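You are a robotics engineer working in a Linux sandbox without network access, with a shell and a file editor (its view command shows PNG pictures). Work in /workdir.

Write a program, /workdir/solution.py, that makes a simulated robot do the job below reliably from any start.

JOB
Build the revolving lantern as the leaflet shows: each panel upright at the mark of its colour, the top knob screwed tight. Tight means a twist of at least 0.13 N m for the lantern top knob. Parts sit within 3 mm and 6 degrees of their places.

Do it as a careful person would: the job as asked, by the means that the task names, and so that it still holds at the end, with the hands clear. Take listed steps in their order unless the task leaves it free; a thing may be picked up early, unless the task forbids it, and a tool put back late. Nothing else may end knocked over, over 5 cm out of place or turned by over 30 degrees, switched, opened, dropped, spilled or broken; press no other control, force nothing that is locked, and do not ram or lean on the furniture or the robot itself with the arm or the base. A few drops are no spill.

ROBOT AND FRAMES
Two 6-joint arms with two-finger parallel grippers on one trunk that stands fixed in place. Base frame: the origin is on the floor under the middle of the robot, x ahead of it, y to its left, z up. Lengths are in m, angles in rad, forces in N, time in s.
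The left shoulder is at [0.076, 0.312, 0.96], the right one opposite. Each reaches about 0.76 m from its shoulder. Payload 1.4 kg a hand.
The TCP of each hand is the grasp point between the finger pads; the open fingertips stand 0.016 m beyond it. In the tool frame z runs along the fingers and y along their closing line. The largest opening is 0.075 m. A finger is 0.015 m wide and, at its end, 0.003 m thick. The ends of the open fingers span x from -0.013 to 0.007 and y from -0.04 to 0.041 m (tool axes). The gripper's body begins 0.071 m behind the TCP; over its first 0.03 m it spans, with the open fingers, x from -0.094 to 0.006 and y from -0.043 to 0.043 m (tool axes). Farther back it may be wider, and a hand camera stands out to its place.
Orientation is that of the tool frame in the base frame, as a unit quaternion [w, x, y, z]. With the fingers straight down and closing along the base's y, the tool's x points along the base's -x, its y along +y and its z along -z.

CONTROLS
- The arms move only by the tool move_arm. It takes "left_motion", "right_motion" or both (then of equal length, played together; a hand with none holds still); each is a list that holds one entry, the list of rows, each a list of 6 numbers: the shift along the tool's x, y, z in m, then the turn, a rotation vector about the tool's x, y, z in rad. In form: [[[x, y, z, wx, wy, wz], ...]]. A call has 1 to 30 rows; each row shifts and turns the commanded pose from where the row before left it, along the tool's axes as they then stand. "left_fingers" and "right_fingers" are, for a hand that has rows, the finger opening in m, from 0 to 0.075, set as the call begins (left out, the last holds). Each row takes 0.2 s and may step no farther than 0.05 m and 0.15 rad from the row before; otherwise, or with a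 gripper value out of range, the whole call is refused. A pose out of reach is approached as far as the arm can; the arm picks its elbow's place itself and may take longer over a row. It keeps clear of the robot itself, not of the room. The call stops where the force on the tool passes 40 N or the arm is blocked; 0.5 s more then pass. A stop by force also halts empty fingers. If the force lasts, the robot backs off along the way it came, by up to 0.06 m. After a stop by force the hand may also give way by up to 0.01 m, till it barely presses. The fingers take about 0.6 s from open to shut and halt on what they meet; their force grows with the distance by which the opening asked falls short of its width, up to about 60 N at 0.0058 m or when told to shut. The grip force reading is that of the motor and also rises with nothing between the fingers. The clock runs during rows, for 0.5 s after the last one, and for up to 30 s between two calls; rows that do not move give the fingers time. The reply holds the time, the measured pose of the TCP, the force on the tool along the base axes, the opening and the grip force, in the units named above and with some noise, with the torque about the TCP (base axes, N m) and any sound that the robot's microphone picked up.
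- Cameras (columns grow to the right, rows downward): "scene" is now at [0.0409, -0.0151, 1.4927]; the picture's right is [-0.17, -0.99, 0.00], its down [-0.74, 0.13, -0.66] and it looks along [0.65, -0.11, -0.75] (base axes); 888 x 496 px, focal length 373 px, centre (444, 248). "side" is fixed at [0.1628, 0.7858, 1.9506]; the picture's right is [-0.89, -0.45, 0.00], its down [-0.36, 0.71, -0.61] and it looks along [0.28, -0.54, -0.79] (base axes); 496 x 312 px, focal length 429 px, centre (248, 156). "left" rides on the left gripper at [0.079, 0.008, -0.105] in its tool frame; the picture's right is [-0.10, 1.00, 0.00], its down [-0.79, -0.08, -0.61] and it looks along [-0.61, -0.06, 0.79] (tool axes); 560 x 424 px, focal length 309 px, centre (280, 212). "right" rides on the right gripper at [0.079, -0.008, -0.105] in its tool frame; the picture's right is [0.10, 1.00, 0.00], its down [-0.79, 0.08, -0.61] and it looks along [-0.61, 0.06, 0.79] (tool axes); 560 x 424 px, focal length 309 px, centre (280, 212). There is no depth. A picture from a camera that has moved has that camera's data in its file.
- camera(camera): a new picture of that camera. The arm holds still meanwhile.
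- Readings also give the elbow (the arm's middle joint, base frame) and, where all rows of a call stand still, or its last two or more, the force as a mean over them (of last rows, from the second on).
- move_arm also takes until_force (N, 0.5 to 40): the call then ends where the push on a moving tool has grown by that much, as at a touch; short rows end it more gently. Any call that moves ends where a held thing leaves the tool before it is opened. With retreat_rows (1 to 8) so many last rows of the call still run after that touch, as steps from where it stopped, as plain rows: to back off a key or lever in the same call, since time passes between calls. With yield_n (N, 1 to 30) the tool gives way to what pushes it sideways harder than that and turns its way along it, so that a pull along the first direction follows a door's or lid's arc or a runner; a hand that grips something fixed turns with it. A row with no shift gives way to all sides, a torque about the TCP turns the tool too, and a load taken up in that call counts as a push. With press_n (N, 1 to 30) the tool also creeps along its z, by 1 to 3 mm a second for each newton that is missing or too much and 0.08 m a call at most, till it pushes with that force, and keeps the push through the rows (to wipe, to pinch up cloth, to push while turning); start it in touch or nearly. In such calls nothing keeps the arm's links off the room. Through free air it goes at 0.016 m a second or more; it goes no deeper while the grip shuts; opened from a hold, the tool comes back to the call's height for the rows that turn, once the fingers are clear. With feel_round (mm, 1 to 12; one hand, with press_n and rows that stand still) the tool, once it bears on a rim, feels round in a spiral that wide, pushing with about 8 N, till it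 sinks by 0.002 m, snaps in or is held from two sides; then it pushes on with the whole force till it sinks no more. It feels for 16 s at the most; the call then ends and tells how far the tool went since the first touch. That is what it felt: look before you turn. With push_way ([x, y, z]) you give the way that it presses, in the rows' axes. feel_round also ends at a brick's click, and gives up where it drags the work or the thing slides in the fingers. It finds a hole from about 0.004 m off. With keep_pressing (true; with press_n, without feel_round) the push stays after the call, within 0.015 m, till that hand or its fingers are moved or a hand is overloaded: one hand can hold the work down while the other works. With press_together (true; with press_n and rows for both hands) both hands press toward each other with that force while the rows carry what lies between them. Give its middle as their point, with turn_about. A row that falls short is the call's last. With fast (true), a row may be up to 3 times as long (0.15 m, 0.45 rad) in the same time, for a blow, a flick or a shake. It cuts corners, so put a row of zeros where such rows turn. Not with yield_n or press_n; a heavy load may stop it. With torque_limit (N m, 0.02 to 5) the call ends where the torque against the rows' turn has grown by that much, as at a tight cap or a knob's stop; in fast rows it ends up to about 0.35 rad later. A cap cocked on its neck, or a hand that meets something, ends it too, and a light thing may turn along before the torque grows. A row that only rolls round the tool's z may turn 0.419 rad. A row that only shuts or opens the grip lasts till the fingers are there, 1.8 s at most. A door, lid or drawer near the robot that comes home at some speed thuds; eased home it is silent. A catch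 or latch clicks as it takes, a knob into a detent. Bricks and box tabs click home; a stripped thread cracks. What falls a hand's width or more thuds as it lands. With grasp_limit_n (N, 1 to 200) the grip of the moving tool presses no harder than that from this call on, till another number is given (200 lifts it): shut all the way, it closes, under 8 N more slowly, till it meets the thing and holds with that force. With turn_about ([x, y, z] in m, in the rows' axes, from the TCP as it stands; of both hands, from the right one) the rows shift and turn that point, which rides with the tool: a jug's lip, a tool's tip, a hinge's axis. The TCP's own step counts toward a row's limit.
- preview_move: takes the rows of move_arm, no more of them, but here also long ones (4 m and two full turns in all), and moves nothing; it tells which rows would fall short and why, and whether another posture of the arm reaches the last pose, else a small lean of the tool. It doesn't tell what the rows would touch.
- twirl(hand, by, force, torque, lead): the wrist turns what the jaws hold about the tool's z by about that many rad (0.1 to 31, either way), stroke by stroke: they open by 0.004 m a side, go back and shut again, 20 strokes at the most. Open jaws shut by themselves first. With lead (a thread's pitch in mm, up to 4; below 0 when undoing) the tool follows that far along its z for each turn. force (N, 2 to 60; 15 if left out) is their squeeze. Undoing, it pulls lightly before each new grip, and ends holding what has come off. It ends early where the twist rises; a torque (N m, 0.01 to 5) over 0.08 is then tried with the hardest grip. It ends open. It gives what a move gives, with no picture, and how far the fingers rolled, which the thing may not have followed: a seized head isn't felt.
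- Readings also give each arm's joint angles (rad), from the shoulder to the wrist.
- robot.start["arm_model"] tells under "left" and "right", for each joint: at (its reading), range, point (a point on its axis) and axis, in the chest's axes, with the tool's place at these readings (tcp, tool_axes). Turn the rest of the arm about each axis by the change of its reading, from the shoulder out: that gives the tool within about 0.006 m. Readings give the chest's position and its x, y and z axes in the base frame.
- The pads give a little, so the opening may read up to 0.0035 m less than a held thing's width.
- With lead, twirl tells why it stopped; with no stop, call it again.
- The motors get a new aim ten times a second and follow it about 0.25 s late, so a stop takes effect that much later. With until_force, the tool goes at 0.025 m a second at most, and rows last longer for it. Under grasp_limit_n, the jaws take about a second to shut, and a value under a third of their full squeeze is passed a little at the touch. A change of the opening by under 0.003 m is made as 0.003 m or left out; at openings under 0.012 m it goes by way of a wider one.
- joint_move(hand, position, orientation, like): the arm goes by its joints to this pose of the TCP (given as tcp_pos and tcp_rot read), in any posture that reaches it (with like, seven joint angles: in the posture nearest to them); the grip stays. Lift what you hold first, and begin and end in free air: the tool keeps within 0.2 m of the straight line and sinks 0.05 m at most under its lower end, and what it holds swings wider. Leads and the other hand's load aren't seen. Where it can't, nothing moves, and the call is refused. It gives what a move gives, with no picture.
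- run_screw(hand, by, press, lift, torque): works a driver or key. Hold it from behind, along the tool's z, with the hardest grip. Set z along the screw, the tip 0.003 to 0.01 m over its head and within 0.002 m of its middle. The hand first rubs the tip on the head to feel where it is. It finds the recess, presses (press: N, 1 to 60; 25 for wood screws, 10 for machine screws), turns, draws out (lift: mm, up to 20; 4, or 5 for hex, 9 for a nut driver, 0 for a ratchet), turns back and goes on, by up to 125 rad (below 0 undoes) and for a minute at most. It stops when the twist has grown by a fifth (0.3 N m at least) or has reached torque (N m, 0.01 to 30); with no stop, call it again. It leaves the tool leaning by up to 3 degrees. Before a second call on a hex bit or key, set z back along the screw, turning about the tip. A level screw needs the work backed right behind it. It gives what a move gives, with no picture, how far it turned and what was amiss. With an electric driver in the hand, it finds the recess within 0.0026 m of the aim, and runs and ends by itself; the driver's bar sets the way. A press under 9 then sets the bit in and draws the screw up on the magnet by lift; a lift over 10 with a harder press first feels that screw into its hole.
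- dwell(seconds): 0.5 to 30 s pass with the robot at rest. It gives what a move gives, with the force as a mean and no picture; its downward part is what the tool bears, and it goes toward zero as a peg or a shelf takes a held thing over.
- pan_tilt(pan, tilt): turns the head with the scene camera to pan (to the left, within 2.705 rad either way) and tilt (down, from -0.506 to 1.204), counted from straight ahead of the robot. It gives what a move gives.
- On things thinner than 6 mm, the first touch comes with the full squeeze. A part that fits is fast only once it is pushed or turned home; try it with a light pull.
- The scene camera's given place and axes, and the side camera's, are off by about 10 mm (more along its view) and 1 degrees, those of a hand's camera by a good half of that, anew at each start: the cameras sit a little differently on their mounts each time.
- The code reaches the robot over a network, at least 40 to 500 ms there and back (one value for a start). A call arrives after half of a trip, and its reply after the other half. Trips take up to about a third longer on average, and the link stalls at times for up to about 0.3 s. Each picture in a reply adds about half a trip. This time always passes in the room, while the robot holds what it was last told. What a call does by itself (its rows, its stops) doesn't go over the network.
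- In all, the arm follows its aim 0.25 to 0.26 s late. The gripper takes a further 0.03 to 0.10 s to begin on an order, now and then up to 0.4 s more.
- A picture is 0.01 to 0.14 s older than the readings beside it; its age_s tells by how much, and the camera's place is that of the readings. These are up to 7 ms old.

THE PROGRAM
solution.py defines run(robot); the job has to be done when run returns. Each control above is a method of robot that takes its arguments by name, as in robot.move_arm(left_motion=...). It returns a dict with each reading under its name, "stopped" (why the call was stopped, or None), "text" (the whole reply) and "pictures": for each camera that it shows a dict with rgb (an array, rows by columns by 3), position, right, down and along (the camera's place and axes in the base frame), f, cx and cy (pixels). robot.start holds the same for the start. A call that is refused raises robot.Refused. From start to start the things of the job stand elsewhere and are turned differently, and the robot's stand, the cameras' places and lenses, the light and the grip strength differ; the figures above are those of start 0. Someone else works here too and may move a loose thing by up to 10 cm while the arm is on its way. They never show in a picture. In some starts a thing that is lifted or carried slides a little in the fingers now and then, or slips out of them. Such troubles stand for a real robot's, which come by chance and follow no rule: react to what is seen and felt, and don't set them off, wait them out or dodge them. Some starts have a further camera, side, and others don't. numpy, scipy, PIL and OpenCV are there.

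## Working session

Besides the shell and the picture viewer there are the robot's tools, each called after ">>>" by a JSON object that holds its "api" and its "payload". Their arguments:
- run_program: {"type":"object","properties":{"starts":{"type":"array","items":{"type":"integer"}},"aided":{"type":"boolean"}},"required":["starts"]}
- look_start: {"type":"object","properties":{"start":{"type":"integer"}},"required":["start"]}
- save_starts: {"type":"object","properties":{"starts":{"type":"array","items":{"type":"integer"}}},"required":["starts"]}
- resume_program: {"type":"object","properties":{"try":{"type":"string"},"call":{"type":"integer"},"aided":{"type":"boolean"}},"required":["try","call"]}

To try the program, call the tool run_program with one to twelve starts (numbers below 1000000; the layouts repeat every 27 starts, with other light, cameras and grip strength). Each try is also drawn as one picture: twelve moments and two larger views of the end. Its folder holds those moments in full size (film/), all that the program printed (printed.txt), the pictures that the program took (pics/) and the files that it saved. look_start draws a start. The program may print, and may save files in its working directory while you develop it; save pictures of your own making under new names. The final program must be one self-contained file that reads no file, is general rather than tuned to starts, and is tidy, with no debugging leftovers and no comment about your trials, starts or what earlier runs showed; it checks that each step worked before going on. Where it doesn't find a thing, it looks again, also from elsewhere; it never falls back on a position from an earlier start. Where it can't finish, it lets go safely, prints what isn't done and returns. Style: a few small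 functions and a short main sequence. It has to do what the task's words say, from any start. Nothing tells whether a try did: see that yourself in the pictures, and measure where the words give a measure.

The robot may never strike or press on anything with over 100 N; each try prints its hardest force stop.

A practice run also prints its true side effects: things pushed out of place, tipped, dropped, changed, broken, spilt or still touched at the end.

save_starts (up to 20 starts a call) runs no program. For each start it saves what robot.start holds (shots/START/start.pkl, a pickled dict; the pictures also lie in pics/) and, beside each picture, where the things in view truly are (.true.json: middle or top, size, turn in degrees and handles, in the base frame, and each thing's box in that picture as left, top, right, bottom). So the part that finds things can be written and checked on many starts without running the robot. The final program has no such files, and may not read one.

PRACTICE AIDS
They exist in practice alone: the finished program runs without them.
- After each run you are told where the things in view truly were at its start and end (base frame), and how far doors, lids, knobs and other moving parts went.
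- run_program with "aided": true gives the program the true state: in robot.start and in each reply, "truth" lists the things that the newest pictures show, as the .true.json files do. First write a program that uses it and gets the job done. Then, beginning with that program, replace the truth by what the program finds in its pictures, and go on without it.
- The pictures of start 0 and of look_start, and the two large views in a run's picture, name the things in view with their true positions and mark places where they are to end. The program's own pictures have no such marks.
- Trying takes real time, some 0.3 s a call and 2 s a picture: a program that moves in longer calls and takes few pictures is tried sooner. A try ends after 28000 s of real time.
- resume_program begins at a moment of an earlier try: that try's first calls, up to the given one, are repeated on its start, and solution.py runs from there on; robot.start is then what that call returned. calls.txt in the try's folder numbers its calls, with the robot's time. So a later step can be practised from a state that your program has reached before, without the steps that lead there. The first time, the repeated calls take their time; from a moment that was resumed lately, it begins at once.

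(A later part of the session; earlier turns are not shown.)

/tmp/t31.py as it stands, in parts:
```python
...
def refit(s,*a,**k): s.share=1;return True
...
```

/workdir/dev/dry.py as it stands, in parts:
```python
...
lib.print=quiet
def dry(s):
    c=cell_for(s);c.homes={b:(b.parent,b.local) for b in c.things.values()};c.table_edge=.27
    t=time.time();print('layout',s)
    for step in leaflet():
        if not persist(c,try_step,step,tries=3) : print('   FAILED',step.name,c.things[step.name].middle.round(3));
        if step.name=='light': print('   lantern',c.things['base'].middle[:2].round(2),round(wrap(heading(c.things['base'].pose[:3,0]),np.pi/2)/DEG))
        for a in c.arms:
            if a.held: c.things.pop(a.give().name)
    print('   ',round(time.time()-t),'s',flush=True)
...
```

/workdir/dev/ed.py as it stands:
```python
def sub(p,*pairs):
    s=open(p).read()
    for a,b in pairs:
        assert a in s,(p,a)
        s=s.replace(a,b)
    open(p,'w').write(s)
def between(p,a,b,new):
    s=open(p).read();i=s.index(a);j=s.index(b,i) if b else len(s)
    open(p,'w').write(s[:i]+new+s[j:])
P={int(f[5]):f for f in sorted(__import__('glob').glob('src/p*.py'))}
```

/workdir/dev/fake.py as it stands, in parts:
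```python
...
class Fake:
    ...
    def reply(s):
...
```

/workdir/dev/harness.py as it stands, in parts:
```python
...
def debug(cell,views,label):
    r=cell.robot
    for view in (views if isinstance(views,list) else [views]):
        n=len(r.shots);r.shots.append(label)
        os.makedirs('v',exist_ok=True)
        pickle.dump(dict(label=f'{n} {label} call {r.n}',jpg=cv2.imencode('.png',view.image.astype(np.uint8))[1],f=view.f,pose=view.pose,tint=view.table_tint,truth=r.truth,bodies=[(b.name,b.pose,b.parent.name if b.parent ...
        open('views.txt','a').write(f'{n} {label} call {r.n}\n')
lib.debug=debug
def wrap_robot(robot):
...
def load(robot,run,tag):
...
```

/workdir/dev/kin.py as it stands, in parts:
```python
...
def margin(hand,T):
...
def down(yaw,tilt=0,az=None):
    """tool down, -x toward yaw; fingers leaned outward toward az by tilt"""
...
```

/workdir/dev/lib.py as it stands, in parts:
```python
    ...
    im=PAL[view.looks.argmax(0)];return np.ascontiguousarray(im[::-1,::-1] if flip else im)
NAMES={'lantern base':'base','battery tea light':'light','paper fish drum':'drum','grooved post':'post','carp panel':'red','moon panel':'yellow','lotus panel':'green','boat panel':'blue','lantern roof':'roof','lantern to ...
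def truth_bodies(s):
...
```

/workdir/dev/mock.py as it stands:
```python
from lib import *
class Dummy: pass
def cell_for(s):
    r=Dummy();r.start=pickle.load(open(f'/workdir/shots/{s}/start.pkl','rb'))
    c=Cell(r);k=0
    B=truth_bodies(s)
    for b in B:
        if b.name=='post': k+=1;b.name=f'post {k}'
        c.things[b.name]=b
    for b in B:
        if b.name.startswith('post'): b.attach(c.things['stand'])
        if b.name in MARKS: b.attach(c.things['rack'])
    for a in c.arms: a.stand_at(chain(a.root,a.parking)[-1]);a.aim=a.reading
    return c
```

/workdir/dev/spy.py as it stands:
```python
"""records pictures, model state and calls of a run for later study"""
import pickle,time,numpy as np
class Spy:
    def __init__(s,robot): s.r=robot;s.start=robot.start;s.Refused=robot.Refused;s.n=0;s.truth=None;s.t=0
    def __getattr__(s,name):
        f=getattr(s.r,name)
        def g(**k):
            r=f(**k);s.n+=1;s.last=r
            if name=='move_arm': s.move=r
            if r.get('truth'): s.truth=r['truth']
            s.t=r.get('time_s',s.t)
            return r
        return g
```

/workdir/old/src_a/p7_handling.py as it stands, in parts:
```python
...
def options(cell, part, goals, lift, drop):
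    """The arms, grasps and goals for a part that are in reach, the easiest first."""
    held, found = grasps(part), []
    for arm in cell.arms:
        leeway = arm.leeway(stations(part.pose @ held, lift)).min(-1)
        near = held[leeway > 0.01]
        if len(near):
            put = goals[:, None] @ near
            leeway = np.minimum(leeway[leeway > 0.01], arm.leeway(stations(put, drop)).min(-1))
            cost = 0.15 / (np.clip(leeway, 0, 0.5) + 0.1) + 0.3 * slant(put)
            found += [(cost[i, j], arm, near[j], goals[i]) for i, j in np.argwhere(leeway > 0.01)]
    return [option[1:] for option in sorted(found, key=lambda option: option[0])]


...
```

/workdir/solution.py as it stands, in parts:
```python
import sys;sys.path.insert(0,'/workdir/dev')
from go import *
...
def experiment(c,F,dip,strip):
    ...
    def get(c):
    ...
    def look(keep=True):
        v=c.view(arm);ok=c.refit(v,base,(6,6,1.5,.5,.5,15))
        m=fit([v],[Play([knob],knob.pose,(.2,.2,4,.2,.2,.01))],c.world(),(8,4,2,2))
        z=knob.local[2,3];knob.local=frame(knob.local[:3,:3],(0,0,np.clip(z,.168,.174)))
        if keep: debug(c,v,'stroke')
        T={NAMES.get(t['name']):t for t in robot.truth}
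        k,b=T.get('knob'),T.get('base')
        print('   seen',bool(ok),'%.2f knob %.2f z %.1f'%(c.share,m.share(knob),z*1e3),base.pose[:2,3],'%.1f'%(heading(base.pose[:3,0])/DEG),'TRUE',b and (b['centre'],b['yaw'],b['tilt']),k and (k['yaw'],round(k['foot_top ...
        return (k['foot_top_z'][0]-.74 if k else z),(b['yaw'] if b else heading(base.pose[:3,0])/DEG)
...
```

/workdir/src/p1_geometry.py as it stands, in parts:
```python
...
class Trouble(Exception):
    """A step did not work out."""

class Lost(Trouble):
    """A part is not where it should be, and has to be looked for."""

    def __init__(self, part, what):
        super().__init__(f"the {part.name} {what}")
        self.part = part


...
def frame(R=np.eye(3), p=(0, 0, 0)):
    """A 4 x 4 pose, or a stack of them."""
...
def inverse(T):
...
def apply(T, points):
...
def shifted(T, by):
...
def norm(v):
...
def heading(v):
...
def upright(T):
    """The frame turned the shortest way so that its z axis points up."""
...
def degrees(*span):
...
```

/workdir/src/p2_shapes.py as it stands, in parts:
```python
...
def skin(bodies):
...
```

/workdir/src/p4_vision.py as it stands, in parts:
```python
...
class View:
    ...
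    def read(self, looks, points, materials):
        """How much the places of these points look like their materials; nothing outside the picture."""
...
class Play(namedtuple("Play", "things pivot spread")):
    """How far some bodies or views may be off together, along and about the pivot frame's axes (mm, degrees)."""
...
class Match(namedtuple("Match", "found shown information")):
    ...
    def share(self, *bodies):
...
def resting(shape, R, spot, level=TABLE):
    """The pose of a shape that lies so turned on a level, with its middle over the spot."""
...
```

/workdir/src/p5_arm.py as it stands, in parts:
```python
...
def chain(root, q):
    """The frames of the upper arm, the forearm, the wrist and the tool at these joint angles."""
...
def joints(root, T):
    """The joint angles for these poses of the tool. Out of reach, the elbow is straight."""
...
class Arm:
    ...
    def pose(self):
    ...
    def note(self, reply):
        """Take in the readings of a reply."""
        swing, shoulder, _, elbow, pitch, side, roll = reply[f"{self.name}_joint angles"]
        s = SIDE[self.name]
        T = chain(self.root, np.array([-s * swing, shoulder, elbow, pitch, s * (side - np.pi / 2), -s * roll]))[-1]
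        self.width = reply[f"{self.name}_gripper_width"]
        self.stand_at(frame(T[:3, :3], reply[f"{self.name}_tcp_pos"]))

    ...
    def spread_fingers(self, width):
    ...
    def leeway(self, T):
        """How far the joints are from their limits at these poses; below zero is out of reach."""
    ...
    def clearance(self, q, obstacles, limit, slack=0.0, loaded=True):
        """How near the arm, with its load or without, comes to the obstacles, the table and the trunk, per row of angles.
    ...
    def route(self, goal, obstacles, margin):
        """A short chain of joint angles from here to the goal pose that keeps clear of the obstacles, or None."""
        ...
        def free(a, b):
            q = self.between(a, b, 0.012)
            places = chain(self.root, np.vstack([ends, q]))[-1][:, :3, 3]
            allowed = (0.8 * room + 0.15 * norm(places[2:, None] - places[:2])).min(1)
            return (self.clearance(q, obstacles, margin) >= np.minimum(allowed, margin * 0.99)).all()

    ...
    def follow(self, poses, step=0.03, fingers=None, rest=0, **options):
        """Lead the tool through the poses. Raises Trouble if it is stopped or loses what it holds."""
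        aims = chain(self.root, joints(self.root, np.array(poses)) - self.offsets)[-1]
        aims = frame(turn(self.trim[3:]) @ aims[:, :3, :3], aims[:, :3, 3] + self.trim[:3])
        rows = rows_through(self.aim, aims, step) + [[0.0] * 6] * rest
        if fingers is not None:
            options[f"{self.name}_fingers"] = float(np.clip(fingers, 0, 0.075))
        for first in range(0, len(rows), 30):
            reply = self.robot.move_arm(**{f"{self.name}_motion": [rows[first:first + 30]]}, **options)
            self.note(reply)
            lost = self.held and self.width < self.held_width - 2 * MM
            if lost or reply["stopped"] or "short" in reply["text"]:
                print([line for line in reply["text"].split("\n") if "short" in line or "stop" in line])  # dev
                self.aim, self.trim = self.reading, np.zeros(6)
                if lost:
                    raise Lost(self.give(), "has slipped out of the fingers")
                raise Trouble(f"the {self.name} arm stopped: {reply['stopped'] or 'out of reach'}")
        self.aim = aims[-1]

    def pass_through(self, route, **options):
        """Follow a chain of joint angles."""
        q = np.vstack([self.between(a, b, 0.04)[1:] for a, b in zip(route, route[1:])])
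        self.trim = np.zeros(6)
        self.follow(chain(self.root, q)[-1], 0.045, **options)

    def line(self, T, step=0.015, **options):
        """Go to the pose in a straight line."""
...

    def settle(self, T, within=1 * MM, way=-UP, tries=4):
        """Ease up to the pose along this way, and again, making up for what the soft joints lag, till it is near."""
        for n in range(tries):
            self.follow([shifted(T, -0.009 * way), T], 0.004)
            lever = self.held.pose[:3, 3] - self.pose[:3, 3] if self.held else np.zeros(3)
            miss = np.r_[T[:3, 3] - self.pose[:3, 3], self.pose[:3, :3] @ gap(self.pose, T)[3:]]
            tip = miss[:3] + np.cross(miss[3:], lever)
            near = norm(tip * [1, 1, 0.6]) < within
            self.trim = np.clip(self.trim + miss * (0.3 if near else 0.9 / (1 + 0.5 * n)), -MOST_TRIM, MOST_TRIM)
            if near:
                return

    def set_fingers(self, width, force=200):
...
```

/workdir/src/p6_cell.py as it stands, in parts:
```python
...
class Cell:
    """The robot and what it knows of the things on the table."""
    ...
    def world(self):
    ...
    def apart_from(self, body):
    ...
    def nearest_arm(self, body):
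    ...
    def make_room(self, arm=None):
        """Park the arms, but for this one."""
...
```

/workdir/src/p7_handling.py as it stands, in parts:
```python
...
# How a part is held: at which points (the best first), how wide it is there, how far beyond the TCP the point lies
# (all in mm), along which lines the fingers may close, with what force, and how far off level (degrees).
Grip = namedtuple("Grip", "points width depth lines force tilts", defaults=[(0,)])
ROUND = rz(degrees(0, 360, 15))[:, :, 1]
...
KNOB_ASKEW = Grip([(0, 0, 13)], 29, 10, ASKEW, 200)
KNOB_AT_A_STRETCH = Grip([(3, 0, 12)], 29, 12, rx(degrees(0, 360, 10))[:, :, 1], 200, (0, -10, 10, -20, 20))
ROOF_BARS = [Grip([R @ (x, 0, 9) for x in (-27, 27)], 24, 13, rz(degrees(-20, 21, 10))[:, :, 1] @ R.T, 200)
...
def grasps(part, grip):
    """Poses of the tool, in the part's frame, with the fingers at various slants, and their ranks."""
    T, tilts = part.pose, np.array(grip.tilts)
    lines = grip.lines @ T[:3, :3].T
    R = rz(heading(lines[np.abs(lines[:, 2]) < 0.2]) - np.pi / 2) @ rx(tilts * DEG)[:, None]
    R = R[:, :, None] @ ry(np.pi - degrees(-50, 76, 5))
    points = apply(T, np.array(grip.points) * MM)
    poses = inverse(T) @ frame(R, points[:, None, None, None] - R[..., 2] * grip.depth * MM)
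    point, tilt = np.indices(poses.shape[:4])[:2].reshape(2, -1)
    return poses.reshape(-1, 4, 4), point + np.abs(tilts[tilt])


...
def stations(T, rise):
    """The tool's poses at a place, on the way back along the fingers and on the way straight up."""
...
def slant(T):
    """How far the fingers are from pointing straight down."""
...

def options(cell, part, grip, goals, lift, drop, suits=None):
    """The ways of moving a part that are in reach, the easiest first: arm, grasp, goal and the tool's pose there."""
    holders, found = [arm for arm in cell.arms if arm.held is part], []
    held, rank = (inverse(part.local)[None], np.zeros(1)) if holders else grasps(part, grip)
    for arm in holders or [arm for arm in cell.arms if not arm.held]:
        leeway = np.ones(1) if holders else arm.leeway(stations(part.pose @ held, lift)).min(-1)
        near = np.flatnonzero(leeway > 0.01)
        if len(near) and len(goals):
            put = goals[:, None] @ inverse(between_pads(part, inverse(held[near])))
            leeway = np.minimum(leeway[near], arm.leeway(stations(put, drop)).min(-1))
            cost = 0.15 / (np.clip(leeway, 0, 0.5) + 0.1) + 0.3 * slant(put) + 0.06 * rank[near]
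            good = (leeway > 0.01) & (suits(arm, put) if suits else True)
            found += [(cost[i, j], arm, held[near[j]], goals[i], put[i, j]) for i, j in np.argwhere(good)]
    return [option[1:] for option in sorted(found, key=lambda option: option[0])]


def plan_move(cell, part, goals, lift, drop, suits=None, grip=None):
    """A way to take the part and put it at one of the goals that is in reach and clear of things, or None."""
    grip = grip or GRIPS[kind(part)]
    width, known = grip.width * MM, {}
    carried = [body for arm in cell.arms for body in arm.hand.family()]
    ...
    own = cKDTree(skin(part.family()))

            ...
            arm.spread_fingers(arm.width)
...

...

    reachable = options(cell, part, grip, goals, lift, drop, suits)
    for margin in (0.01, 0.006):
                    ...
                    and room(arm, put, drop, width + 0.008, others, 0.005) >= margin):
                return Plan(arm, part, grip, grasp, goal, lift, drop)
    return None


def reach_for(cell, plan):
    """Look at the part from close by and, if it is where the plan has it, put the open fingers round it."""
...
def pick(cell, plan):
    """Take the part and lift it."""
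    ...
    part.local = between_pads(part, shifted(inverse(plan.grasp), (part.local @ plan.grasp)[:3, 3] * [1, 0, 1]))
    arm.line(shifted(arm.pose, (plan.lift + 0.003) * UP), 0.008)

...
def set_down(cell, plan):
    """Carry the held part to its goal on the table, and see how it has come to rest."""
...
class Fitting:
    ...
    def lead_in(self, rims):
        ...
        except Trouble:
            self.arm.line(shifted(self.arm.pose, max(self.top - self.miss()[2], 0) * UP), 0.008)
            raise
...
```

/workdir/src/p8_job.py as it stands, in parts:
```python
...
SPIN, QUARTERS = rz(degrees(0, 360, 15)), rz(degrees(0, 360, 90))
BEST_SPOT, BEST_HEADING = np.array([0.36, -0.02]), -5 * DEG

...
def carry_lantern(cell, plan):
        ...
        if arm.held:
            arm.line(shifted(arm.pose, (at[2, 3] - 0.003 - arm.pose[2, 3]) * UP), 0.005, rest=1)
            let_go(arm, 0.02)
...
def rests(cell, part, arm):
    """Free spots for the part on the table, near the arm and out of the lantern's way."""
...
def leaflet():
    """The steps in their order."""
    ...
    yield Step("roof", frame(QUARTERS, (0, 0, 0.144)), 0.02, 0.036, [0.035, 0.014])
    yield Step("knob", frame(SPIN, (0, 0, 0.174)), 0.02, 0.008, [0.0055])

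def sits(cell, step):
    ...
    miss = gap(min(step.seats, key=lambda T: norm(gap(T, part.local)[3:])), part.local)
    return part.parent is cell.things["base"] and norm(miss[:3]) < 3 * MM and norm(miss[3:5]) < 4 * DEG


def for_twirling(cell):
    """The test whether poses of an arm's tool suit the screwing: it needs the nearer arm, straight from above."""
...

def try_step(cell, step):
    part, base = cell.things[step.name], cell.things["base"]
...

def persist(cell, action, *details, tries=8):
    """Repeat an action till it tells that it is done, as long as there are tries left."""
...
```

```bash
cd /workdir; rm -rf old/src_d; cp -r src old/src_d; cp solution.py old/sol_029.py
python3 - <<'E'
import sys;sys.path.insert(0,'dev')
from ed import *
sub(P[1],('''class Lost(Trouble):''','''class Stopped(Trouble):
    """An arm did not get to the end of its move."""


class Lost(Trouble):'''))
sub(P[5],
('''        self.width = reply[f"{self.name}_gripper_width"]
''','''        self.width, self.twist = reply[f"{self.name}_gripper_width"], reply[f"{self.name}_ft_torque"][2]
'''),
('''            allowed = (0.8 * room + 0.15''','''            allowed = (room - 0.2 * np.abs(room) + 0.15'''),
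('''raise Trouble(f"the {self.name} arm stopped''','''raise Stopped(f"the {self.name} arm stopped'''),
('''        """Follow a chain of joint angles."""
        q = np.vstack([self.between(a, b, 0.04)[1:] for a, b in zip(route, route[1:])])
        self.trim = np.zeros(6)
        self.follow(chain(self.root, q)[-1], 0.045, **options)
''','''        """Follow a chain of joint angles, at first as much higher as the arm sags."""
        q = np.vstack([self.between(a, b, 0.04)[1:] for a, b in zip(route, route[1:])])
        sag = np.linspace(np.clip(self.aim[2, 3] - self.reading[2, 3], 0, 0.025), 0, len(q) + 1)[1:]
        self.trim = np.zeros(6)
        self.follow(shifted(chain(self.root, q)[-1], np.outer(sag, UP)), 0.045, **options)
'''),
('''    def settle(self''','''    def rise(self, by):
        """Go straight up or down by so much, making up for what the arm sags."""
        T = shifted(self.pose, by * UP)
        for _ in range(3):
            self.line(T, 0.008)
            miss = T[:3, 3] - self.pose[:3, 3]
            if miss[2] * np.sign(by) < 3 * MM:
                return
            self.trim[:3] += 0.8 * miss

    def settle(self'''))
sub(P[7],('''    arm.line(shifted(arm.pose, (plan.lift + 0.003) * UP), 0.008)''','''    arm.rise(plan.lift + 0.002)'''),
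('''            self.arm.line(shifted(self.arm.pose, max(self.top - self.miss()[2], 0) * UP), 0.008)''','''            self.arm.rise(max(self.top - self.miss()[2], 0))'''))
sub(P[8],('''            arm.line(shifted(arm.pose, (at[2, 3] - 0.003 - arm.pose[2, 3]) * UP), 0.005, rest=1)''','''            arm.rise(at[2, 3] - 0.002 - arm.pose[2, 3])'''),
('''part.parent is cell.things["base"] and norm(miss[:3]) < 3 * MM and''','''part.parent is cell.things["base"] and max(norm(miss[:2]), miss[2]) < 3 * MM and'''))
between(P[8],'def for_twirling','def try_step','')
between(P[8],'def persist',None,'')
s=open(P[8]).read().rstrip()+'\n';open(P[8],'w').write(s)
sub(P[7],('def options(cell, part, grip, goals, lift, drop, suits=None):','def options(cell, part, grip, goals, lift, drop):'),
('''            good = (leeway > 0.01) & (suits(arm, put) if suits else True)
''',''),('np.argwhere(good)','np.argwhere(leeway > 0.01)'),('lift, drop, suits=None, grip=None','lift, drop, grip=None'),('lift, drop, suits)','lift, drop)'))
open('src/p9_main.py','w').write('''# ---------------------------------------------------------------- screwing the knob tight

KNOB_LOOSE, KNOB_HOME = 0.174, 0.168
# The twist that has to be read (N m): the 0.13 that is asked, the wrist's own friction, and a margin.
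TIGHT = 0.3


def arc_round(cell, arm):
    """The longest run of upright poses of the tool round the knob that is in reach, clockwise."""
    poses = frame(rz(degrees(0, 360, 7.5)) @ ry(np.pi), apply(cell.things["base"].pose, 0.189 * UP))
    poses = poses[arm.leeway(poses) > 0.07]
    if len(poses) < 3:
        raise Trouble("the knob is out of reach from above")
    poses = poses[np.argsort(joints(arm.root, poses)[:, 5])]
    return max(np.split(poses, np.flatnonzero(norm(gap(poses[:-1], poses[1:])) > 9 * DEG) + 1), key=len)[:31]


def knob_gap(cell, arm):
    """See from the hand where the lantern stands, and tell how far the knob still has to go down."""
    base, knob, view = cell.things["base"], cell.things["knob"], cell.view(arm)
    if not cell.refit(view, base, (6, 6, 1.5, 0.5, 0.5, 15)):
        raise Trouble("the lantern is not where it was")
    match = fit([view], [Play([knob], knob.pose, (0.2, 0.2, 4, 0.2, 0.2, 0.01))], cell.world(), (8, 4, 2, 2))  # dev
    print("  knob", round(cell.share, 2), round(match.share(knob), 2), round(knob.local[2, 3] * 1e3, 1), base.pose[:2, 3], round(heading(base.pose[:3, 0]) / DEG, 1))  # dev
    debug(cell, view, "knob gap")  # dev
    fit([view], [Play([knob], knob.pose, (0.2, 0.2, 4, 0.2, 0.2, 0.01))], cell.world(), (8, 4, 2, 2))
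    knob.local = frame(p=np.clip(knob.local[2, 3], KNOB_HOME, KNOB_LOOSE) * UP)
    return knob.local[2, 3] - KNOB_HOME


def grip_knob(cell, arm, force):
    """Turn the open hand back, and shut it on the knob. Tell the arc ahead."""
    arc = arc_round(cell, arm)
    arm.follow(arc[norm(gap(arm.pose, arc)).argmin()::-1], 0.035)
    knob_gap(cell, arm)
    arc = arc_round(cell, arm)
    arm.settle(arc[0], 1.5 * MM, tries=2)
    arm.set_fingers(0, force)
    if not 0.019 < arm.width < 0.029:
        raise Lost(cell.things["knob"], "is not on the rod")
    return arc


def stroke(cell, arm):
    """Turn the knob as far as the wrist goes, pressing lightly. True if the twist grew before that."""
    arc = grip_knob(cell, arm, 30)
    try:
        arm.follow(shifted(arc[1:], -0.008 * UP), 0.035, torque_limit=0.15)
    except Stopped:
        return True
    finally:
        print("  stroke", len(arc), arm.twist, show(gap(cell.things["base"].pose, arm.pose))[:3])  # dev
        arm.set_fingers(0.047)
    return False


def last_twist(cell, arm):
    """Press the lantern down by its knob and twist on in small steps till it is tight. Tell the most that was read."""
    start, most = grip_knob(cell, arm, 200)[0], 0
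    for angle in np.arange(0, 0.2, 0.015):
        arm.line(shifted(start @ frame(rz(angle)), -0.014 * UP), 0.004, rest=2)
        most = max(most, arm.twist * (angle > 0.02))
        print("  twist", round(angle, 3), arm.twist, round(gap(arm.reading, arm.aim)[5], 3))  # dev
        if most > TIGHT + 0.05:
            break
    arm.line(start @ frame(rz(angle)), 0.007, fingers=0.047, rest=2)
    return most


def tighten(cell, step):
    """Screw the knob down, stroke by stroke, till it is seen to be home and felt to be tight."""
    if not try_step(cell, step):
        return False
    arm, knob = cell.nearest_arm(cell.things["base"]), cell.things["knob"]
    reach_for(cell, Plan(arm, knob, GRIPS["knob"], inverse(knob.pose) @ arc_round(cell, arm)[0], None, 0, 0))
    try:
        for _ in range(16):
            stiff = stroke(cell, arm)
            if knob_gap(cell, arm) < (1.5 if stiff else 0.3) * MM and last_twist(cell, arm) > TIGHT:
                return True
        raise Trouble("the knob does not get tight")
    finally:
        arm.set_fingers(0.047)
        arm.line(arm.pose @ BACK)


# ---------------------------------------------------------------- the main sequence

def persist(cell, action, *details, tries=8):
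    """Repeat an action till it tells that it is done, as long as there are tries left."""
    for _ in range(tries):
        try:
            if action(cell, *details) is not False:
                return True
        except (Trouble, cell.robot.Refused) as trouble:
            print(f"Trying again: {trouble}.")
            if isinstance(trouble, Lost):
                cell.lost.append(trouble.part)
    return False


def stand_clear(cell):
    """Put what a hand still holds back in its block or on a free spot, and park the arms."""
    for arm in [arm for arm in cell.arms if arm.held]:
        part, (holder, home) = arm.held, cell.homes[arm.held]
        turns = SPIN @ upright(part.pose)[:3, :3]
        goals = holder.pose @ home @ frame(QUARTERS[::2]) if holder else np.array(
            [resting(part.shape, R, spot) for spot in rests(cell, part, arm) for R in turns])
        plan = plan_move(cell, part, goals, 0, 0.03)
        if not plan:
            raise Trouble(f"there is no place to put the {part.name}")
        set_down(cell, plan)
    cell.make_room()


def run(robot):
    cell, steps = Cell(robot), list(leaflet())
    tasks = {"finding the kit": (survey,), **{f"fitting {step.name}": (try_step, step) for step in steps},
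             "tightening the knob": (tighten, steps[-1])}
    persist(cell, raise_arms)
    undone = list(itertools.dropwhile(lambda name: persist(cell, *tasks[name]), tasks))
    if not persist(cell, stand_clear, tries=4):
        undone.append("getting the hands clear")
    print(f"Not done: {', '.join(undone)}." if undone else "The lantern is built and its knob is tight.")
''')
sub('src/p9_main.py',('''    match = fit([view], [Play([knob], knob.pose, (0.2, 0.2, 4, 0.2, 0.2, 0.01))], cell.world(), (8, 4, 2, 2))  # dev
    print("  knob", round(cell.share, 2), round(match.share(knob), 2), round''','''    fit([view], [Play([knob], knob.pose, (0.2, 0.2, 4, 0.2, 0.2, 0.01))], cell.world(), (8, 4, 2, 2))
    print("  knob", round(cell.share, 2), round'''),('''  # dev
    fit([view], [Play([knob], knob.pose, (0.2, 0.2, 4, 0.2, 0.2, 0.01))], cell.world(), (8, 4, 2, 2))
    knob.local''','''  # dev
    knob.local'''))
sub(P[8],("(0, 0, 0.174)","(0, 0, KNOB_LOOSE)"),("BEST_SPOT, BEST_HEADING =","KNOB_LOOSE, KNOB_HOME = 0.174, 0.168\nBEST_SPOT, BEST_HEADING ="))
sub('src/p9_main.py',("KNOB_LOOSE, KNOB_HOME = 0.174, 0.168\n",""))
E
cat > dev/build.py <<'E'
"""python3 dev/build.py [dev]: write solution.py from src/; with dev, a frozen copy that prints and saves what it sees"""
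import glob,sys,re
dev=len(sys.argv)>1
head='''"""Build the revolving lantern.

The program finds the kit by fitting models of its parts to the pictures, and calibrates the arms by the lantern's base.
One hand then fits part after part in the leaflet's order while the other hand's camera watches, and at last the knob
is screwed down till it is seen to be home and felt to be tight.
"""
'''
parts=[''.join(l for l in open(f) if dev or not l.rstrip().endswith('# dev')).strip('\n') for f in sorted(glob.glob('/workdir/src/p*.py'))]
s=head+'\n\n\n'.join(parts)+'\n'
if dev: s+=open('/workdir/dev/tail.py').read()
compile(s,'solution.py','exec');open('/workdir/solution.py','w').write(s);print(len(s.split('\n')),'lines, longest',max(map(len,s.split('\n'))))
E
cat > dev/tail.py <<'E'

import os,sys,time,pickle
sys.path.insert(0,'/workdir/dev')
from spy import Spy
np.set_printoptions(precision=4,suppress=True,linewidth=170)
def show(d): return (d*np.repeat([1e3,1/DEG],3)).round(1)
NAMES={'lantern base':'base','battery tea light':'light','paper fish drum':'drum','grooved post':'post','carp panel':'red','moon panel':'yellow','lotus panel':'green','boat panel':'blue','lantern roof':'roof','lantern top knob':'knob','slotted block':'rack','post block':'stand'}
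def debug(cell,views,label):
    r=cell.robot
    for view in (views if isinstance(views,list) else [views]):
        n=len(r.shots);r.shots.append(label)
        os.makedirs('v',exist_ok=True)
        pickle.dump(dict(label=f'{n} {label} call {r.n}',jpg=cv2.imencode('.png',view.image.astype(np.uint8))[1],f=view.f,pose=view.pose,tint=view.table_tint,truth=r.truth,bodies=[(b.name,b.pose,b.parent.name if b.parent else None) for b in cell.things.values()],arms=[(a.q,a.width,a.mount) for a in cell.arms],offsets=[a.offsets for a in cell.arms]),open(f'v/{n:03d}.pkl','wb'))
        open('views.txt','a').write(f'{n} {label} call {r.n}\n')
def truth(cell,*names):
    base=[t for t in cell.robot.truth or [] if t['name']=='lantern base']
    for t in cell.robot.truth or []:
        if NAMES.get(t['name']) in names and base:
            d=(np.array(t['centre'])-base[0]['centre'])@rz(base[0]['yaw']*DEG)*1e3
            if norm(d[:2])<130: print('  TRUE',NAMES[t['name']],d[:2].round() if t is not base[0] else t['centre'],t['yaw']-base[0]['yaw']*(t is not base[0]),t.get('tilt'),(np.array(t.get('foot_top_z'))*1e3-740).round())
_run,_persist=run,persist
def persist(cell,action,*details,**k):
    ok=_persist(cell,action,*details,**k);r=cell.robot
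    if details: truth(cell,'base',details[0].name,'post'*(details[0].name=='post 4'))
    print(f'== {action.__name__} {details[0].name if details else ""} {"ok" if ok else "FAILED"}: call {r.n}, view {len(r.shots)}, {r.t:.0f} s, cpu {time.process_time():.0f}')
    return ok
def run(robot):
    r=Spy(robot);r.shots=[]
    import builtins,io
    log=open('log.txt','w',buffering=1);real=builtins.print
    def both(*a,**k):
        real(*a,**k,file=log)
        if str(a[0] if a else '').startswith(('Trying','Not done','The lantern')): real(*a,**k)
    globals()['print']=both
    _run(r)
E
sed -i 's/^P=.*/P={int(f[5]):f for f in sorted(__import__("glob").glob("src\/p*.py"))}/' dev/ed.py
python3 dev/build.py; python3 dev/build.py dev; python3 -m pyflakes solution.py 2>&1 | head
```

```text
1831 lines, longest 129
1894 lines, longest 379
python3.13: No module named pyflakes
```

```bash
cd /workdir; cat > /tmp/t33.py <<'E'
import sys;sys.path.insert(0,'/workdir/dev')
from mock import *
c=cell_for(5);knob=c.things['knob'];print(knob.middle,heading(knob.pose[:3,2])/DEG)
rng=np.random.default_rng(0)
others=cKDTree(skin(c.apart_from(knob)));own=cKDTree(skin([knob]))
for arm in c.arms:
  h0=heading(knob.middle-arm.root);print(arm.name,norm((knob.middle-arm.root)[:2]),h0/DEG)
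  N=60000
  h,tilt,sl=h0+rng.uniform(-.7,.7,N),rng.uniform(-.7,.7,N),rng.uniform(45,70,N)*DEG
  R=rz(h)@rx(tilt)@ry(np.pi-sl)
  for up,depth in (3,12),(5,12),(3,14),(6,14):
    p=apply(knob.pose,np.array([up,0,12])*MM)
    T=frame(R,p-R[:,:,2]*depth*MM)
    lw=arm.leeway(stations(T,.02)).min(-1);ok=np.flatnonzero(lw>.01)
    if not len(ok): print(up,depth,'none');continue
    arm.spread_fingers(.029+.022)
    ok=ok[np.argsort(slant(T[ok]))[:1500]]
    cl=arm.clearance(joints(arm.root,T[ok]),others,.02,.004,False)
    b=ok[cl.argmax()];print(up,depth,len(ok),'min slant',slant(T[ok]).min()/DEG,'best',cl.max()*1e3,(h[b]-h0)/DEG,tilt[b]/DEG,sl[b]/DEG,joints(arm.root,T[b]))
E
python3 /tmp/t33.py; python3 -c "
import pickle;s=pickle.load(open('/workdir/shots/5/start.pkl','rb'))
for j in s['arm_model']['left']['joints'] if 'joints' in s['arm_model']['left'] else s['arm_model']['left']: print(j)"
```

```text
[0.706 0.007 0.753] 121.99999999999999
left 0.7093412436902283 -24.397160897856885
3 12 1500 min slant 52.0281273691928 best 8.600675813258407 -13.644516569197274 8.557012803243163 54.06971607750649 [-0.417   1.511   0.4506  0.2328 -0.1135  0.265 ]
5 12 1500 min slant 51.89962317186581 best 10.600675813258187 -13.644516569197274 8.557012803243163 54.06971607750649 [-0.417   1.5057  0.4536  0.2352 -0.1135  0.265 ]
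3 14 1500 min slant 51.50038882540662 best 10.714247231838891 -4.197995383467714 6.323443138847047 53.78147230578459 [-0.4416  1.5051  0.4519  0.2416  0.0186  0.123 ]
6 14 1500 min slant 51.50038882540662 best 13.914507299410902 -6.972773596585117 6.274764871717311 53.49434733429314 [-0.4318  1.5079  0.4305  0.2655 -0.0282  0.1567]
right 0.7152377227188174 25.41857198047837
3 12 1500 min slant 52.765371914756145 best 7.198255582386622 12.223686617459917 -11.772693871391123 54.077982096718934 [ 0.4409  1.5237  0.4328  0.2272  0.0567 -0.2917]
5 12 1500 min slant 52.765371914756145 best 8.847975176549447 18.79823975170665 -12.548421344522675 54.526217233901036 [ 0.4194  1.5045  0.4699  0.208   0.1634 -0.3804]
3 14 1500 min slant 52.2303389729576 best 8.110240669031045 18.920302283308164 -12.098266407311899 53.74755031215101 [ 0.4183  1.5192  0.4322  0.2458  0.1653 -0.3783]
6 14 1500 min slant 52.2303389729576 best 11.000844312871738 2.1268830111982475 -11.933060513959017 54.6266195302359 [ 0.4773  1.5071  0.4566  0.214  -0.1172 -0.1726]
at
range
point
axis
slides
tcp
tool_axes
```

```bash
cd /workdir; python3 - <<'E'
import sys;sys.path.insert(0,'dev')
from ed import *
sub(P[7],('''# (all in mm), along which lines the fingers may close, with what force, and how far off level (degrees).
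Grip = namedtuple("Grip", "points width depth lines force tilts", defaults=[(0,)])''',
'''# (all in mm), along which lines the fingers may close, with what force, how far off level and how slanted (degrees).
Grip = namedtuple("Grip", "points width depth lines force tilts slants", defaults=[(0,), range(-50, 76, 5)])'''),
('''KNOB_AT_A_STRETCH = Grip([(3, 0, 12)], 29, 12, rx(degrees(0, 360, 10))[:, :, 1], 200, (0, -10, 10, -20, 20))''',
'''KNOB_AT_A_STRETCH = Grip([(3, 0, 12)], 29, 13, rx(degrees(0, 360, 10))[:, :, 1], 200, (0, -8, 8, -16, 16), range(45, 60))'''),
('ry(np.pi - degrees(-50, 76, 5))','ry(np.pi - np.array(grip.slants) * DEG)'))
sub(P[9],('''    start, most = grip_knob(cell, arm, 200)[0], 0
    for angle in np.arange(0, 0.2, 0.015):
        arm.line(shifted(start @ frame(rz(angle)), -0.014 * UP), 0.004, rest=2)
        most = max(most, arm.twist * (angle > 0.02))
''','''    start, most = grip_knob(cell, arm, 200)[0], 0
    for angle in np.arange(0.015, 0.2, 0.015):
        arm.line(shifted(start @ frame(rz(angle)), -0.014 * UP), 0.004, rest=2)
        most = max(most, arm.twist)
'''))
sub('dev/dry.py',("def dry(s):\n    c=cell_for(s);","def dry(s):\n    c=cell_for(s);c.robot.Refused=KeyError;"),
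("        for a in c.arms:\n            if a.held: c.things.pop","        if step.name=='knob':\n            arm=c.nearest_arm(c.things['base']);print('   arc',len(arc_round(c,arm)))\n        for a in c.arms:\n            if a.held: c.things.pop"))
E
python3 dev/build.py dev
cat > /tmp/t31.py <<'E'
import sys;sys.path.insert(0,'/workdir/dev')
from harness import *
from fake import Fake
os.chdir('/tmp')
d='/workdir/runs/028_start35'
for tag in 'knob','drum':
    c=pickle.load(open(d+f'/ck_{tag}.pkl','rb'))
    k=pickle.load(open(sorted(glob.glob(d+'/v/*.pkl'))[-1],'rb'))
    r=wrap_robot(Fake(c,k))
    for o in [c]+c.arms: o.robot=r
    for a in c.arms: a.random=np.random.default_rng(0)
    def refit(s,*a,**k): s.share=1;return True
    Cell.refit=refit;lib.look_over=lambda c:c.make_room();lib.find_again=lambda c,b:None
    if tag=='knob':
        print(persist(c,tighten,list(leaflet())[-1],tries=1));print(last_twist(c,c.arms[1]));c.arms[1].line(c.arms[1].pose@BACK)
        print(persist(c,stand_clear))
    else:
        for name in 'post 1','green','roof':
            lib.print=print
            part=c.things[name];step=[s for s in leaflet() if s.name==name][0]
            plan=plan_move(c,part,c.things['base'].pose@step.seats,step.lift,step.clear+.02)
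            r.r.reply.__func__.__globals__['max']=lambda a,b:max(a,plan.grip.width*MM)
            pick(c,plan);print(name,persist(c,stand_clear),part.middle,[a.held for a in c.arms])
E
timeout 500 python3 /tmp/t31.py 2>&1 | cut -c1-160 | (head -5; echo ...; tail -12); cd dev;  OMP_NUM_THREADS=1 python3 dry.py '[5]'
```

```text
1894 lines, longest 379
 reach knob right tilt 0 change [-0.  0.  0.  0.  0.  0.] 1
  knob 1 174.3 [ 0.3444 -0.0305] 87.5
  stroke 31 0 [ -0.   0. 181.]
  knob 1 174.9 [ 0.3444 -0.0305] 87.5
  knob 1 174.3 [ 0.3444 -0.0305] 87.5
...
layout 5
   regrasp knob left 55 55 lean 90 [ 0.32 -0.27] True
   regrasp knob right 25 45 lean 20 [ 0.36 -0.5 ] False
   shift [-159.5   21.8   -0.2    0.     0.   -32. ] 0.01
   lantern [ 0.34 -0.04] -5
   regrasp roof left 50 50 lean 0 [0.36 0.5 ] True
   arc 31
    31 s
```

```bash
cd /workdir; timeout 500 python3 /tmp/t31.py > /tmp/o.txt 2>&1; cut -c1-160 /tmp/o.txt | tail -14
```

```text
  twist 0.12 0 0.0
  twist 0.135 0 0.0
  twist 0.15 0 0.0
  twist 0.165 0 0.0
  twist 0.18 0 0.0
  twist 0.195 0 0.0
0
True
 reach post 1 left tilt 5 change [ 0.  0.  0. -0. -0.  0.] 1
post 1 True [0.4076 0.3867 0.8155] [None, None]
 reach green right tilt 25 change [ 0.  0.  0. -0.  0. -0.] 1
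green True [ 0.4753 -0.2481  0.7988] [None, None]
 reach roof left tilt 20 change [ 0.  0.  0. -0. -0.  0.] 1
roof True [0.39  0.18  0.749] [None, None]
```

```bash
cd /workdir/dev; (OMP_NUM_THREADS=1 nohup nice -n 19 python3 dry.py 'range(27)' > /tmp/dall.txt 2>&1 &)
```

```text
(no output)
```

>>> {"api": "run_program", "payload": {"starts": [32,43,37,39], "aided": true}}

```text
start 32: the program ran to its end; ended at 1724 s after 798 calls; force stops 0; side effects: none; picture: runs/030_start32/film.png
truly, at the start (base frame, m): lantern base middle [0.492, 0.013, 0.83], turned 27.0 degrees; battery tea light middle [0.401, -0.15, 0.755], turned 1.0 degrees; paper fish drum middle [0.682, -0.108, 0.774], turned -167.0 degrees; grooved post middle [0.429, 0.352, 0.824], turned -74.0 degrees; grooved post middle [0.442, 0.305, 0.824], turned -74.0 degrees; grooved post middle [0.455, 0.259, 0.824], turned -74.0 degrees; grooved post middle [0.468, 0.213, 0.824], turned -74.0 degrees; carp panel middle [0.583, -0.384, 0.805], turned -109.0 degrees; moon panel middle [0.442, -0.334, 0.805], turned -109.0 degrees; lotus panel middle [0.532, -0.366, 0.805], turned -109.0 degrees; boat panel middle [0.489, -0.35, 0.805], turned -109.0 degrees; lantern roof middle [0.777, 0.324, 0.752], turned -86.0 degrees; lantern top knob middle [0.706, 0.007, 0.753], turned -58.0 degrees; slotted block middle [0.511, -0.358, 0.753], turned -109.0 degrees; post block middle [0.448, 0.282, 0.752], turned -74.0 degrees
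truly, at the end (base frame, m): lantern base middle [0.416, 0.085, 0.83], turned -4.0 degrees; battery tea light middle [0.414, 0.058, 0.773], turned -48.0 degrees; paper fish drum middle [0.416, 0.084, 0.836], turned -179.0 degrees; grooved post middle [0.468, 0.025, 0.824], turned -94.0 degrees; grooved post middle [0.356, 0.033, 0.824], turned -93.0 degrees; grooved post middle [0.364, 0.145, 0.824], turned 178.0 degrees; grooved post middle [0.476, 0.136, 0.824], turned -94.0 degrees; carp panel middle [0.412, 0.03, 0.823], turned 176.0 degrees; moon panel middle [0.472, 0.08, 0.823], turned -94.0 degrees; lotus panel middle [0.42, 0.141, 0.823], turned 176.0 degrees; boat panel middle [0.36, 0.088, 0.823], turned -95.0 degrees; lantern roof middle [0.416, 0.084, 0.896], turned 176.0 degrees; lantern top knob middle [0.416, 0.085, 0.924], turned 164.0 degrees; post block middle [0.448, 0.282, 0.752], turned -74.0 degrees; slotted block middle [0.506, -0.356, 0.753], turned -109.0 degrees
Trying again: a post leans.
The lantern is built and its knob is tight.

start 43: the program ran to its end; ended at 2069 s after 774 calls; force stops 0; side effects: none; picture: runs/030_start43/film.png
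truly, at the start (base frame, m): lantern base middle [0.529, 0.052, 0.83], turned -74.0 degrees; battery tea light middle [0.572, 0.196, 0.755], turned -124.0 degrees; paper fish drum middle [0.709, 0.135, 0.774], turned 46.0 degrees; grooved post middle [0.452, 0.368, 0.824], turned -82.0 degrees; grooved post middle [0.459, 0.32, 0.824], turned -82.0 degrees; grooved post middle [0.466, 0.273, 0.824], turned -82.0 degrees; grooved post middle [0.473, 0.225, 0.824], turned -82.0 degrees; carp panel middle [0.581, -0.209, 0.805], turned -74.0 degrees; moon panel middle [0.437, -0.251, 0.805], turned -74.0 degrees; lotus panel middle [0.53, -0.224, 0.805], turned -74.0 degrees; boat panel middle [0.485, -0.237, 0.805], turned -74.0 degrees; lantern roof middle [0.698, 0.498, 0.752], turned 63.0 degrees; lantern top knob middle [0.738, -0.189, 0.753], turned 117.0 degrees; post block middle [0.462, 0.296, 0.752], turned -82.0 degrees; slotted block middle [0.508, -0.23, 0.753], turned -74.0 degrees
truly, at the end (base frame, m): lantern base middle [0.41, 0.104, 0.829], turned -93.0 degrees; battery tea light middle [0.385, 0.106, 0.772], turned -128.0 degrees; paper fish drum middle [0.409, 0.104, 0.835], turned 107.0 degrees; grooved post middle [0.351, 0.051, 0.822], turned -92.0 degrees; grooved post middle [0.357, 0.163, 0.822], turned 175.0 degrees; grooved post middle [0.469, 0.157, 0.824], turned -93.0 degrees; grooved post middle [0.463, 0.045, 0.824], turned -93.0 degrees; carp panel middle [0.582, -0.209, 0.805], turned -74.0 degrees; moon panel middle [0.408, 0.049, 0.823], turned -3.0 degrees; lotus panel middle [0.466, 0.1, 0.824], turned 86.0 degrees; boat panel middle [0.428, -0.411, 0.742], turned 19.0 degrees; lantern roof middle [0.698, 0.498, 0.752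], turned 63.0 degrees; lantern top knob middle [0.429, -0.491, 0.756], turned 73.0 degrees; post block middle [0.462, 0.296, 0.752], turned -82.0 degrees
Trying again: the left arm finds no free way.
Trying again: a post leans.
Trying again: the blue is nowhere to be seen.
Trying again: the blue is nowhere to be seen.
Trying again: the blue is nowhere to be seen.
Trying again: the blue is nowhere to be seen.
Trying again: the blue is nowhere to be seen.
Trying again: the blue is nowhere to be seen.
Trying again: the blue is nowhere to be seen.
Not done: fitting blue, fitting red, fitting roof, fitting knob, tightening the knob.

start 37: the program ran to its end; ended at 1551 s after 743 calls; force stops 0; side effects: none; picture: runs/030_start37/film.png
truly, at the start (base frame, m): lantern base middle [0.538, -0.01, 0.83], turned -120.0 degrees; battery tea light middle [0.382, -0.006, 0.755], turned -36.0 degrees; paper fish drum middle [0.383, -0.201, 0.774], turned -83.0 degrees; grooved post middle [0.439, 0.35, 0.824], turned -111.0 degrees; grooved post middle [0.422, 0.305, 0.824], turned -111.0 degrees; grooved post middle [0.405, 0.26, 0.824], turned -111.0 degrees; grooved post middle [0.387, 0.215, 0.824], turned -111.0 degrees; carp panel middle [0.528, -0.382, 0.805], turned -108.0 degrees; moon panel middle [0.385, -0.335, 0.805], turned -108.0 degrees; lotus panel middle [0.477, -0.365, 0.805], turned -108.0 degrees; boat panel middle [0.433, -0.35, 0.805], turned -108.0 degrees; lantern roof middle [0.625, 0.237, 0.752], turned 155.0 degrees; lantern top knob middle [0.551, -0.21, 0.753], turned 139.0 degrees; slotted block middle [0.455, -0.358, 0.753], turned -108.0 degrees; post block middle [0.413, 0.283, 0.752], turned -111.0 degrees
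truly, at the end (base frame, m): lantern base middle [0.327, -0.055, 0.83], turned -94.0 degrees; battery tea light middle [0.301, -0.053, 0.773], turned -69.0 degrees; paper fish drum middle [0.327, -0.055, 0.836], turned 22.0 degrees; grooved post middle [0.267, -0.107, 0.824], turned 177.0 degrees; grooved post middle [0.275, 0.005, 0.824], turned 176.0 degrees; grooved post middle [0.386, -0.003, 0.824], turned -94.0 degrees; grooved post middle [0.379, -0.115, 0.824], turned 176.0 degrees; carp panel middle [0.27, -0.05, 0.823], turned -94.0 degrees; moon panel middle [0.322, -0.111, 0.823], turned 176.0 degrees; lotus panel middle [0.383, -0.059, 0.823], turned -94.0 degrees; boat panel middle [0.33, 0.001, 0.823], turned 176.0 degrees; lantern roof middle [0.375, 0.222, 0.776], turned 125.0 degrees; lantern top knob middle [0.498, -0.191, 0.756], turned 85.0 degrees; slotted block middle [0.456, -0.358, 0.753], turned -108.0 degrees; post block middle [0.413, 0.283, 0.752], turned -111.0 degrees
Trying again: the base is not to be seen where it was.
Trying again: the left arm stopped: out of reach.
Trying again: the right arm stopped: out of reach.
Trying again: the post 1 does not go in.
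Trying again: a post leans.
Trying again: a post leans.
Trying again: the roof has slipped out of the fingers.
Trying again: the roof is not where it was.
Trying again: the roof is not where it was.
Trying again: the roof is not where it was.
Trying again: the roof is not where it was.
Trying again: the roof is not where it was.
Trying again: the roof is not where it was.
Not done: fitting roof, fitting knob, tightening the knob.

start 39: the program ran to its end; ended at 331 s after 119 calls; force stops 0; side effects: none; picture: runs/030_start39/film.png
truly, at the start (base frame, m): lantern base middle [0.403, -0.124, 0.83], turned 91.0 degrees; battery tea light middle [0.534, 0.069, 0.755], turned -92.0 degrees; paper fish drum middle [0.588, -0.216, 0.774], turned -122.0 degrees; grooved post middle [0.395, 0.404, 0.824], turned -106.0 degrees; grooved post middle [0.382, 0.358, 0.824], turned -106.0 degrees; grooved post middle [0.369, 0.312, 0.824], turned -106.0 degrees; grooved post middle [0.356, 0.265, 0.824], turned -106.0 degrees; carp panel middle [0.483, -0.322, 0.805], turned -87.0 degrees; moon panel middle [0.333, -0.331, 0.805], turned -87.0 degrees; lotus panel middle [0.429, -0.325, 0.805], turned -87.0 degrees; boat panel middle [0.383, -0.328, 0.805], turned -87.0 degrees; lantern roof middle [0.69, 0.361, 0.752], turned 69.0 degrees; lantern top knob middle [0.649, -0.081, 0.753], turned -43.0 degrees; post block middle [0.376, 0.335, 0.752], turned -106.0 degrees; slotted block middle [0.406, -0.327, 0.753], turned -87.0 degrees
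truly, at the end (base frame, m): lantern base middle [0.403, -0.124, 0.83], turned 91.0 degrees; battery tea light middle [0.534, 0.069, 0.755], turned -92.0 degrees; paper fish drum middle [0.588, -0.216, 0.774], turned -122.0 degrees; grooved post middle [0.395, 0.404, 0.824], turned -106.0 degrees; grooved post middle [0.382, 0.358, 0.824], turned -106.0 degrees; grooved post middle [0.369, 0.312, 0.824], turned -106.0 degrees; grooved post middle [0.356, 0.265, 0.824], turned -106.0 degrees; carp panel middle [0.483, -0.322, 0.805], turned -87.0 degrees; moon panel middle [0.333, -0.331, 0.805], turned -87.0 degrees; lotus panel middle [0.429, -0.325, 0.805], turned -87.0 degrees; boat panel middle [0.383, -0.328, 0.805], turned -87.0 degrees; lantern roof middle [0.69, 0.361, 0.752], turned 69.0 degrees; lantern top knob middle [0.65, -0.09, 0.753], turned -117.0 degrees; post block middle [0.376, 0.335, 0.752], turned -106.0 degrees; slotted block middle [0.406, -0.327, 0.753], turned -87.0 degrees
Trying again: the knob was not between the fingers.
Trying again: the knob was not between the fingers.
Trying again: the knob was not between the fingers.
Trying again: the knob is not where it was.
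Trying again: the knob is not where it was.
Trying again: the knob is not where it was.
Trying again: the knob is not where it was.
Trying again: the knob is not where it was.
Not done: fitting light, fitting drum, fitting post 1, fitting post 2, fitting post 3, fitting post 4, fitting green, fitting yellow, fitting blue, fitting red, fitting roof, fitting knob, tightening the knob.
```

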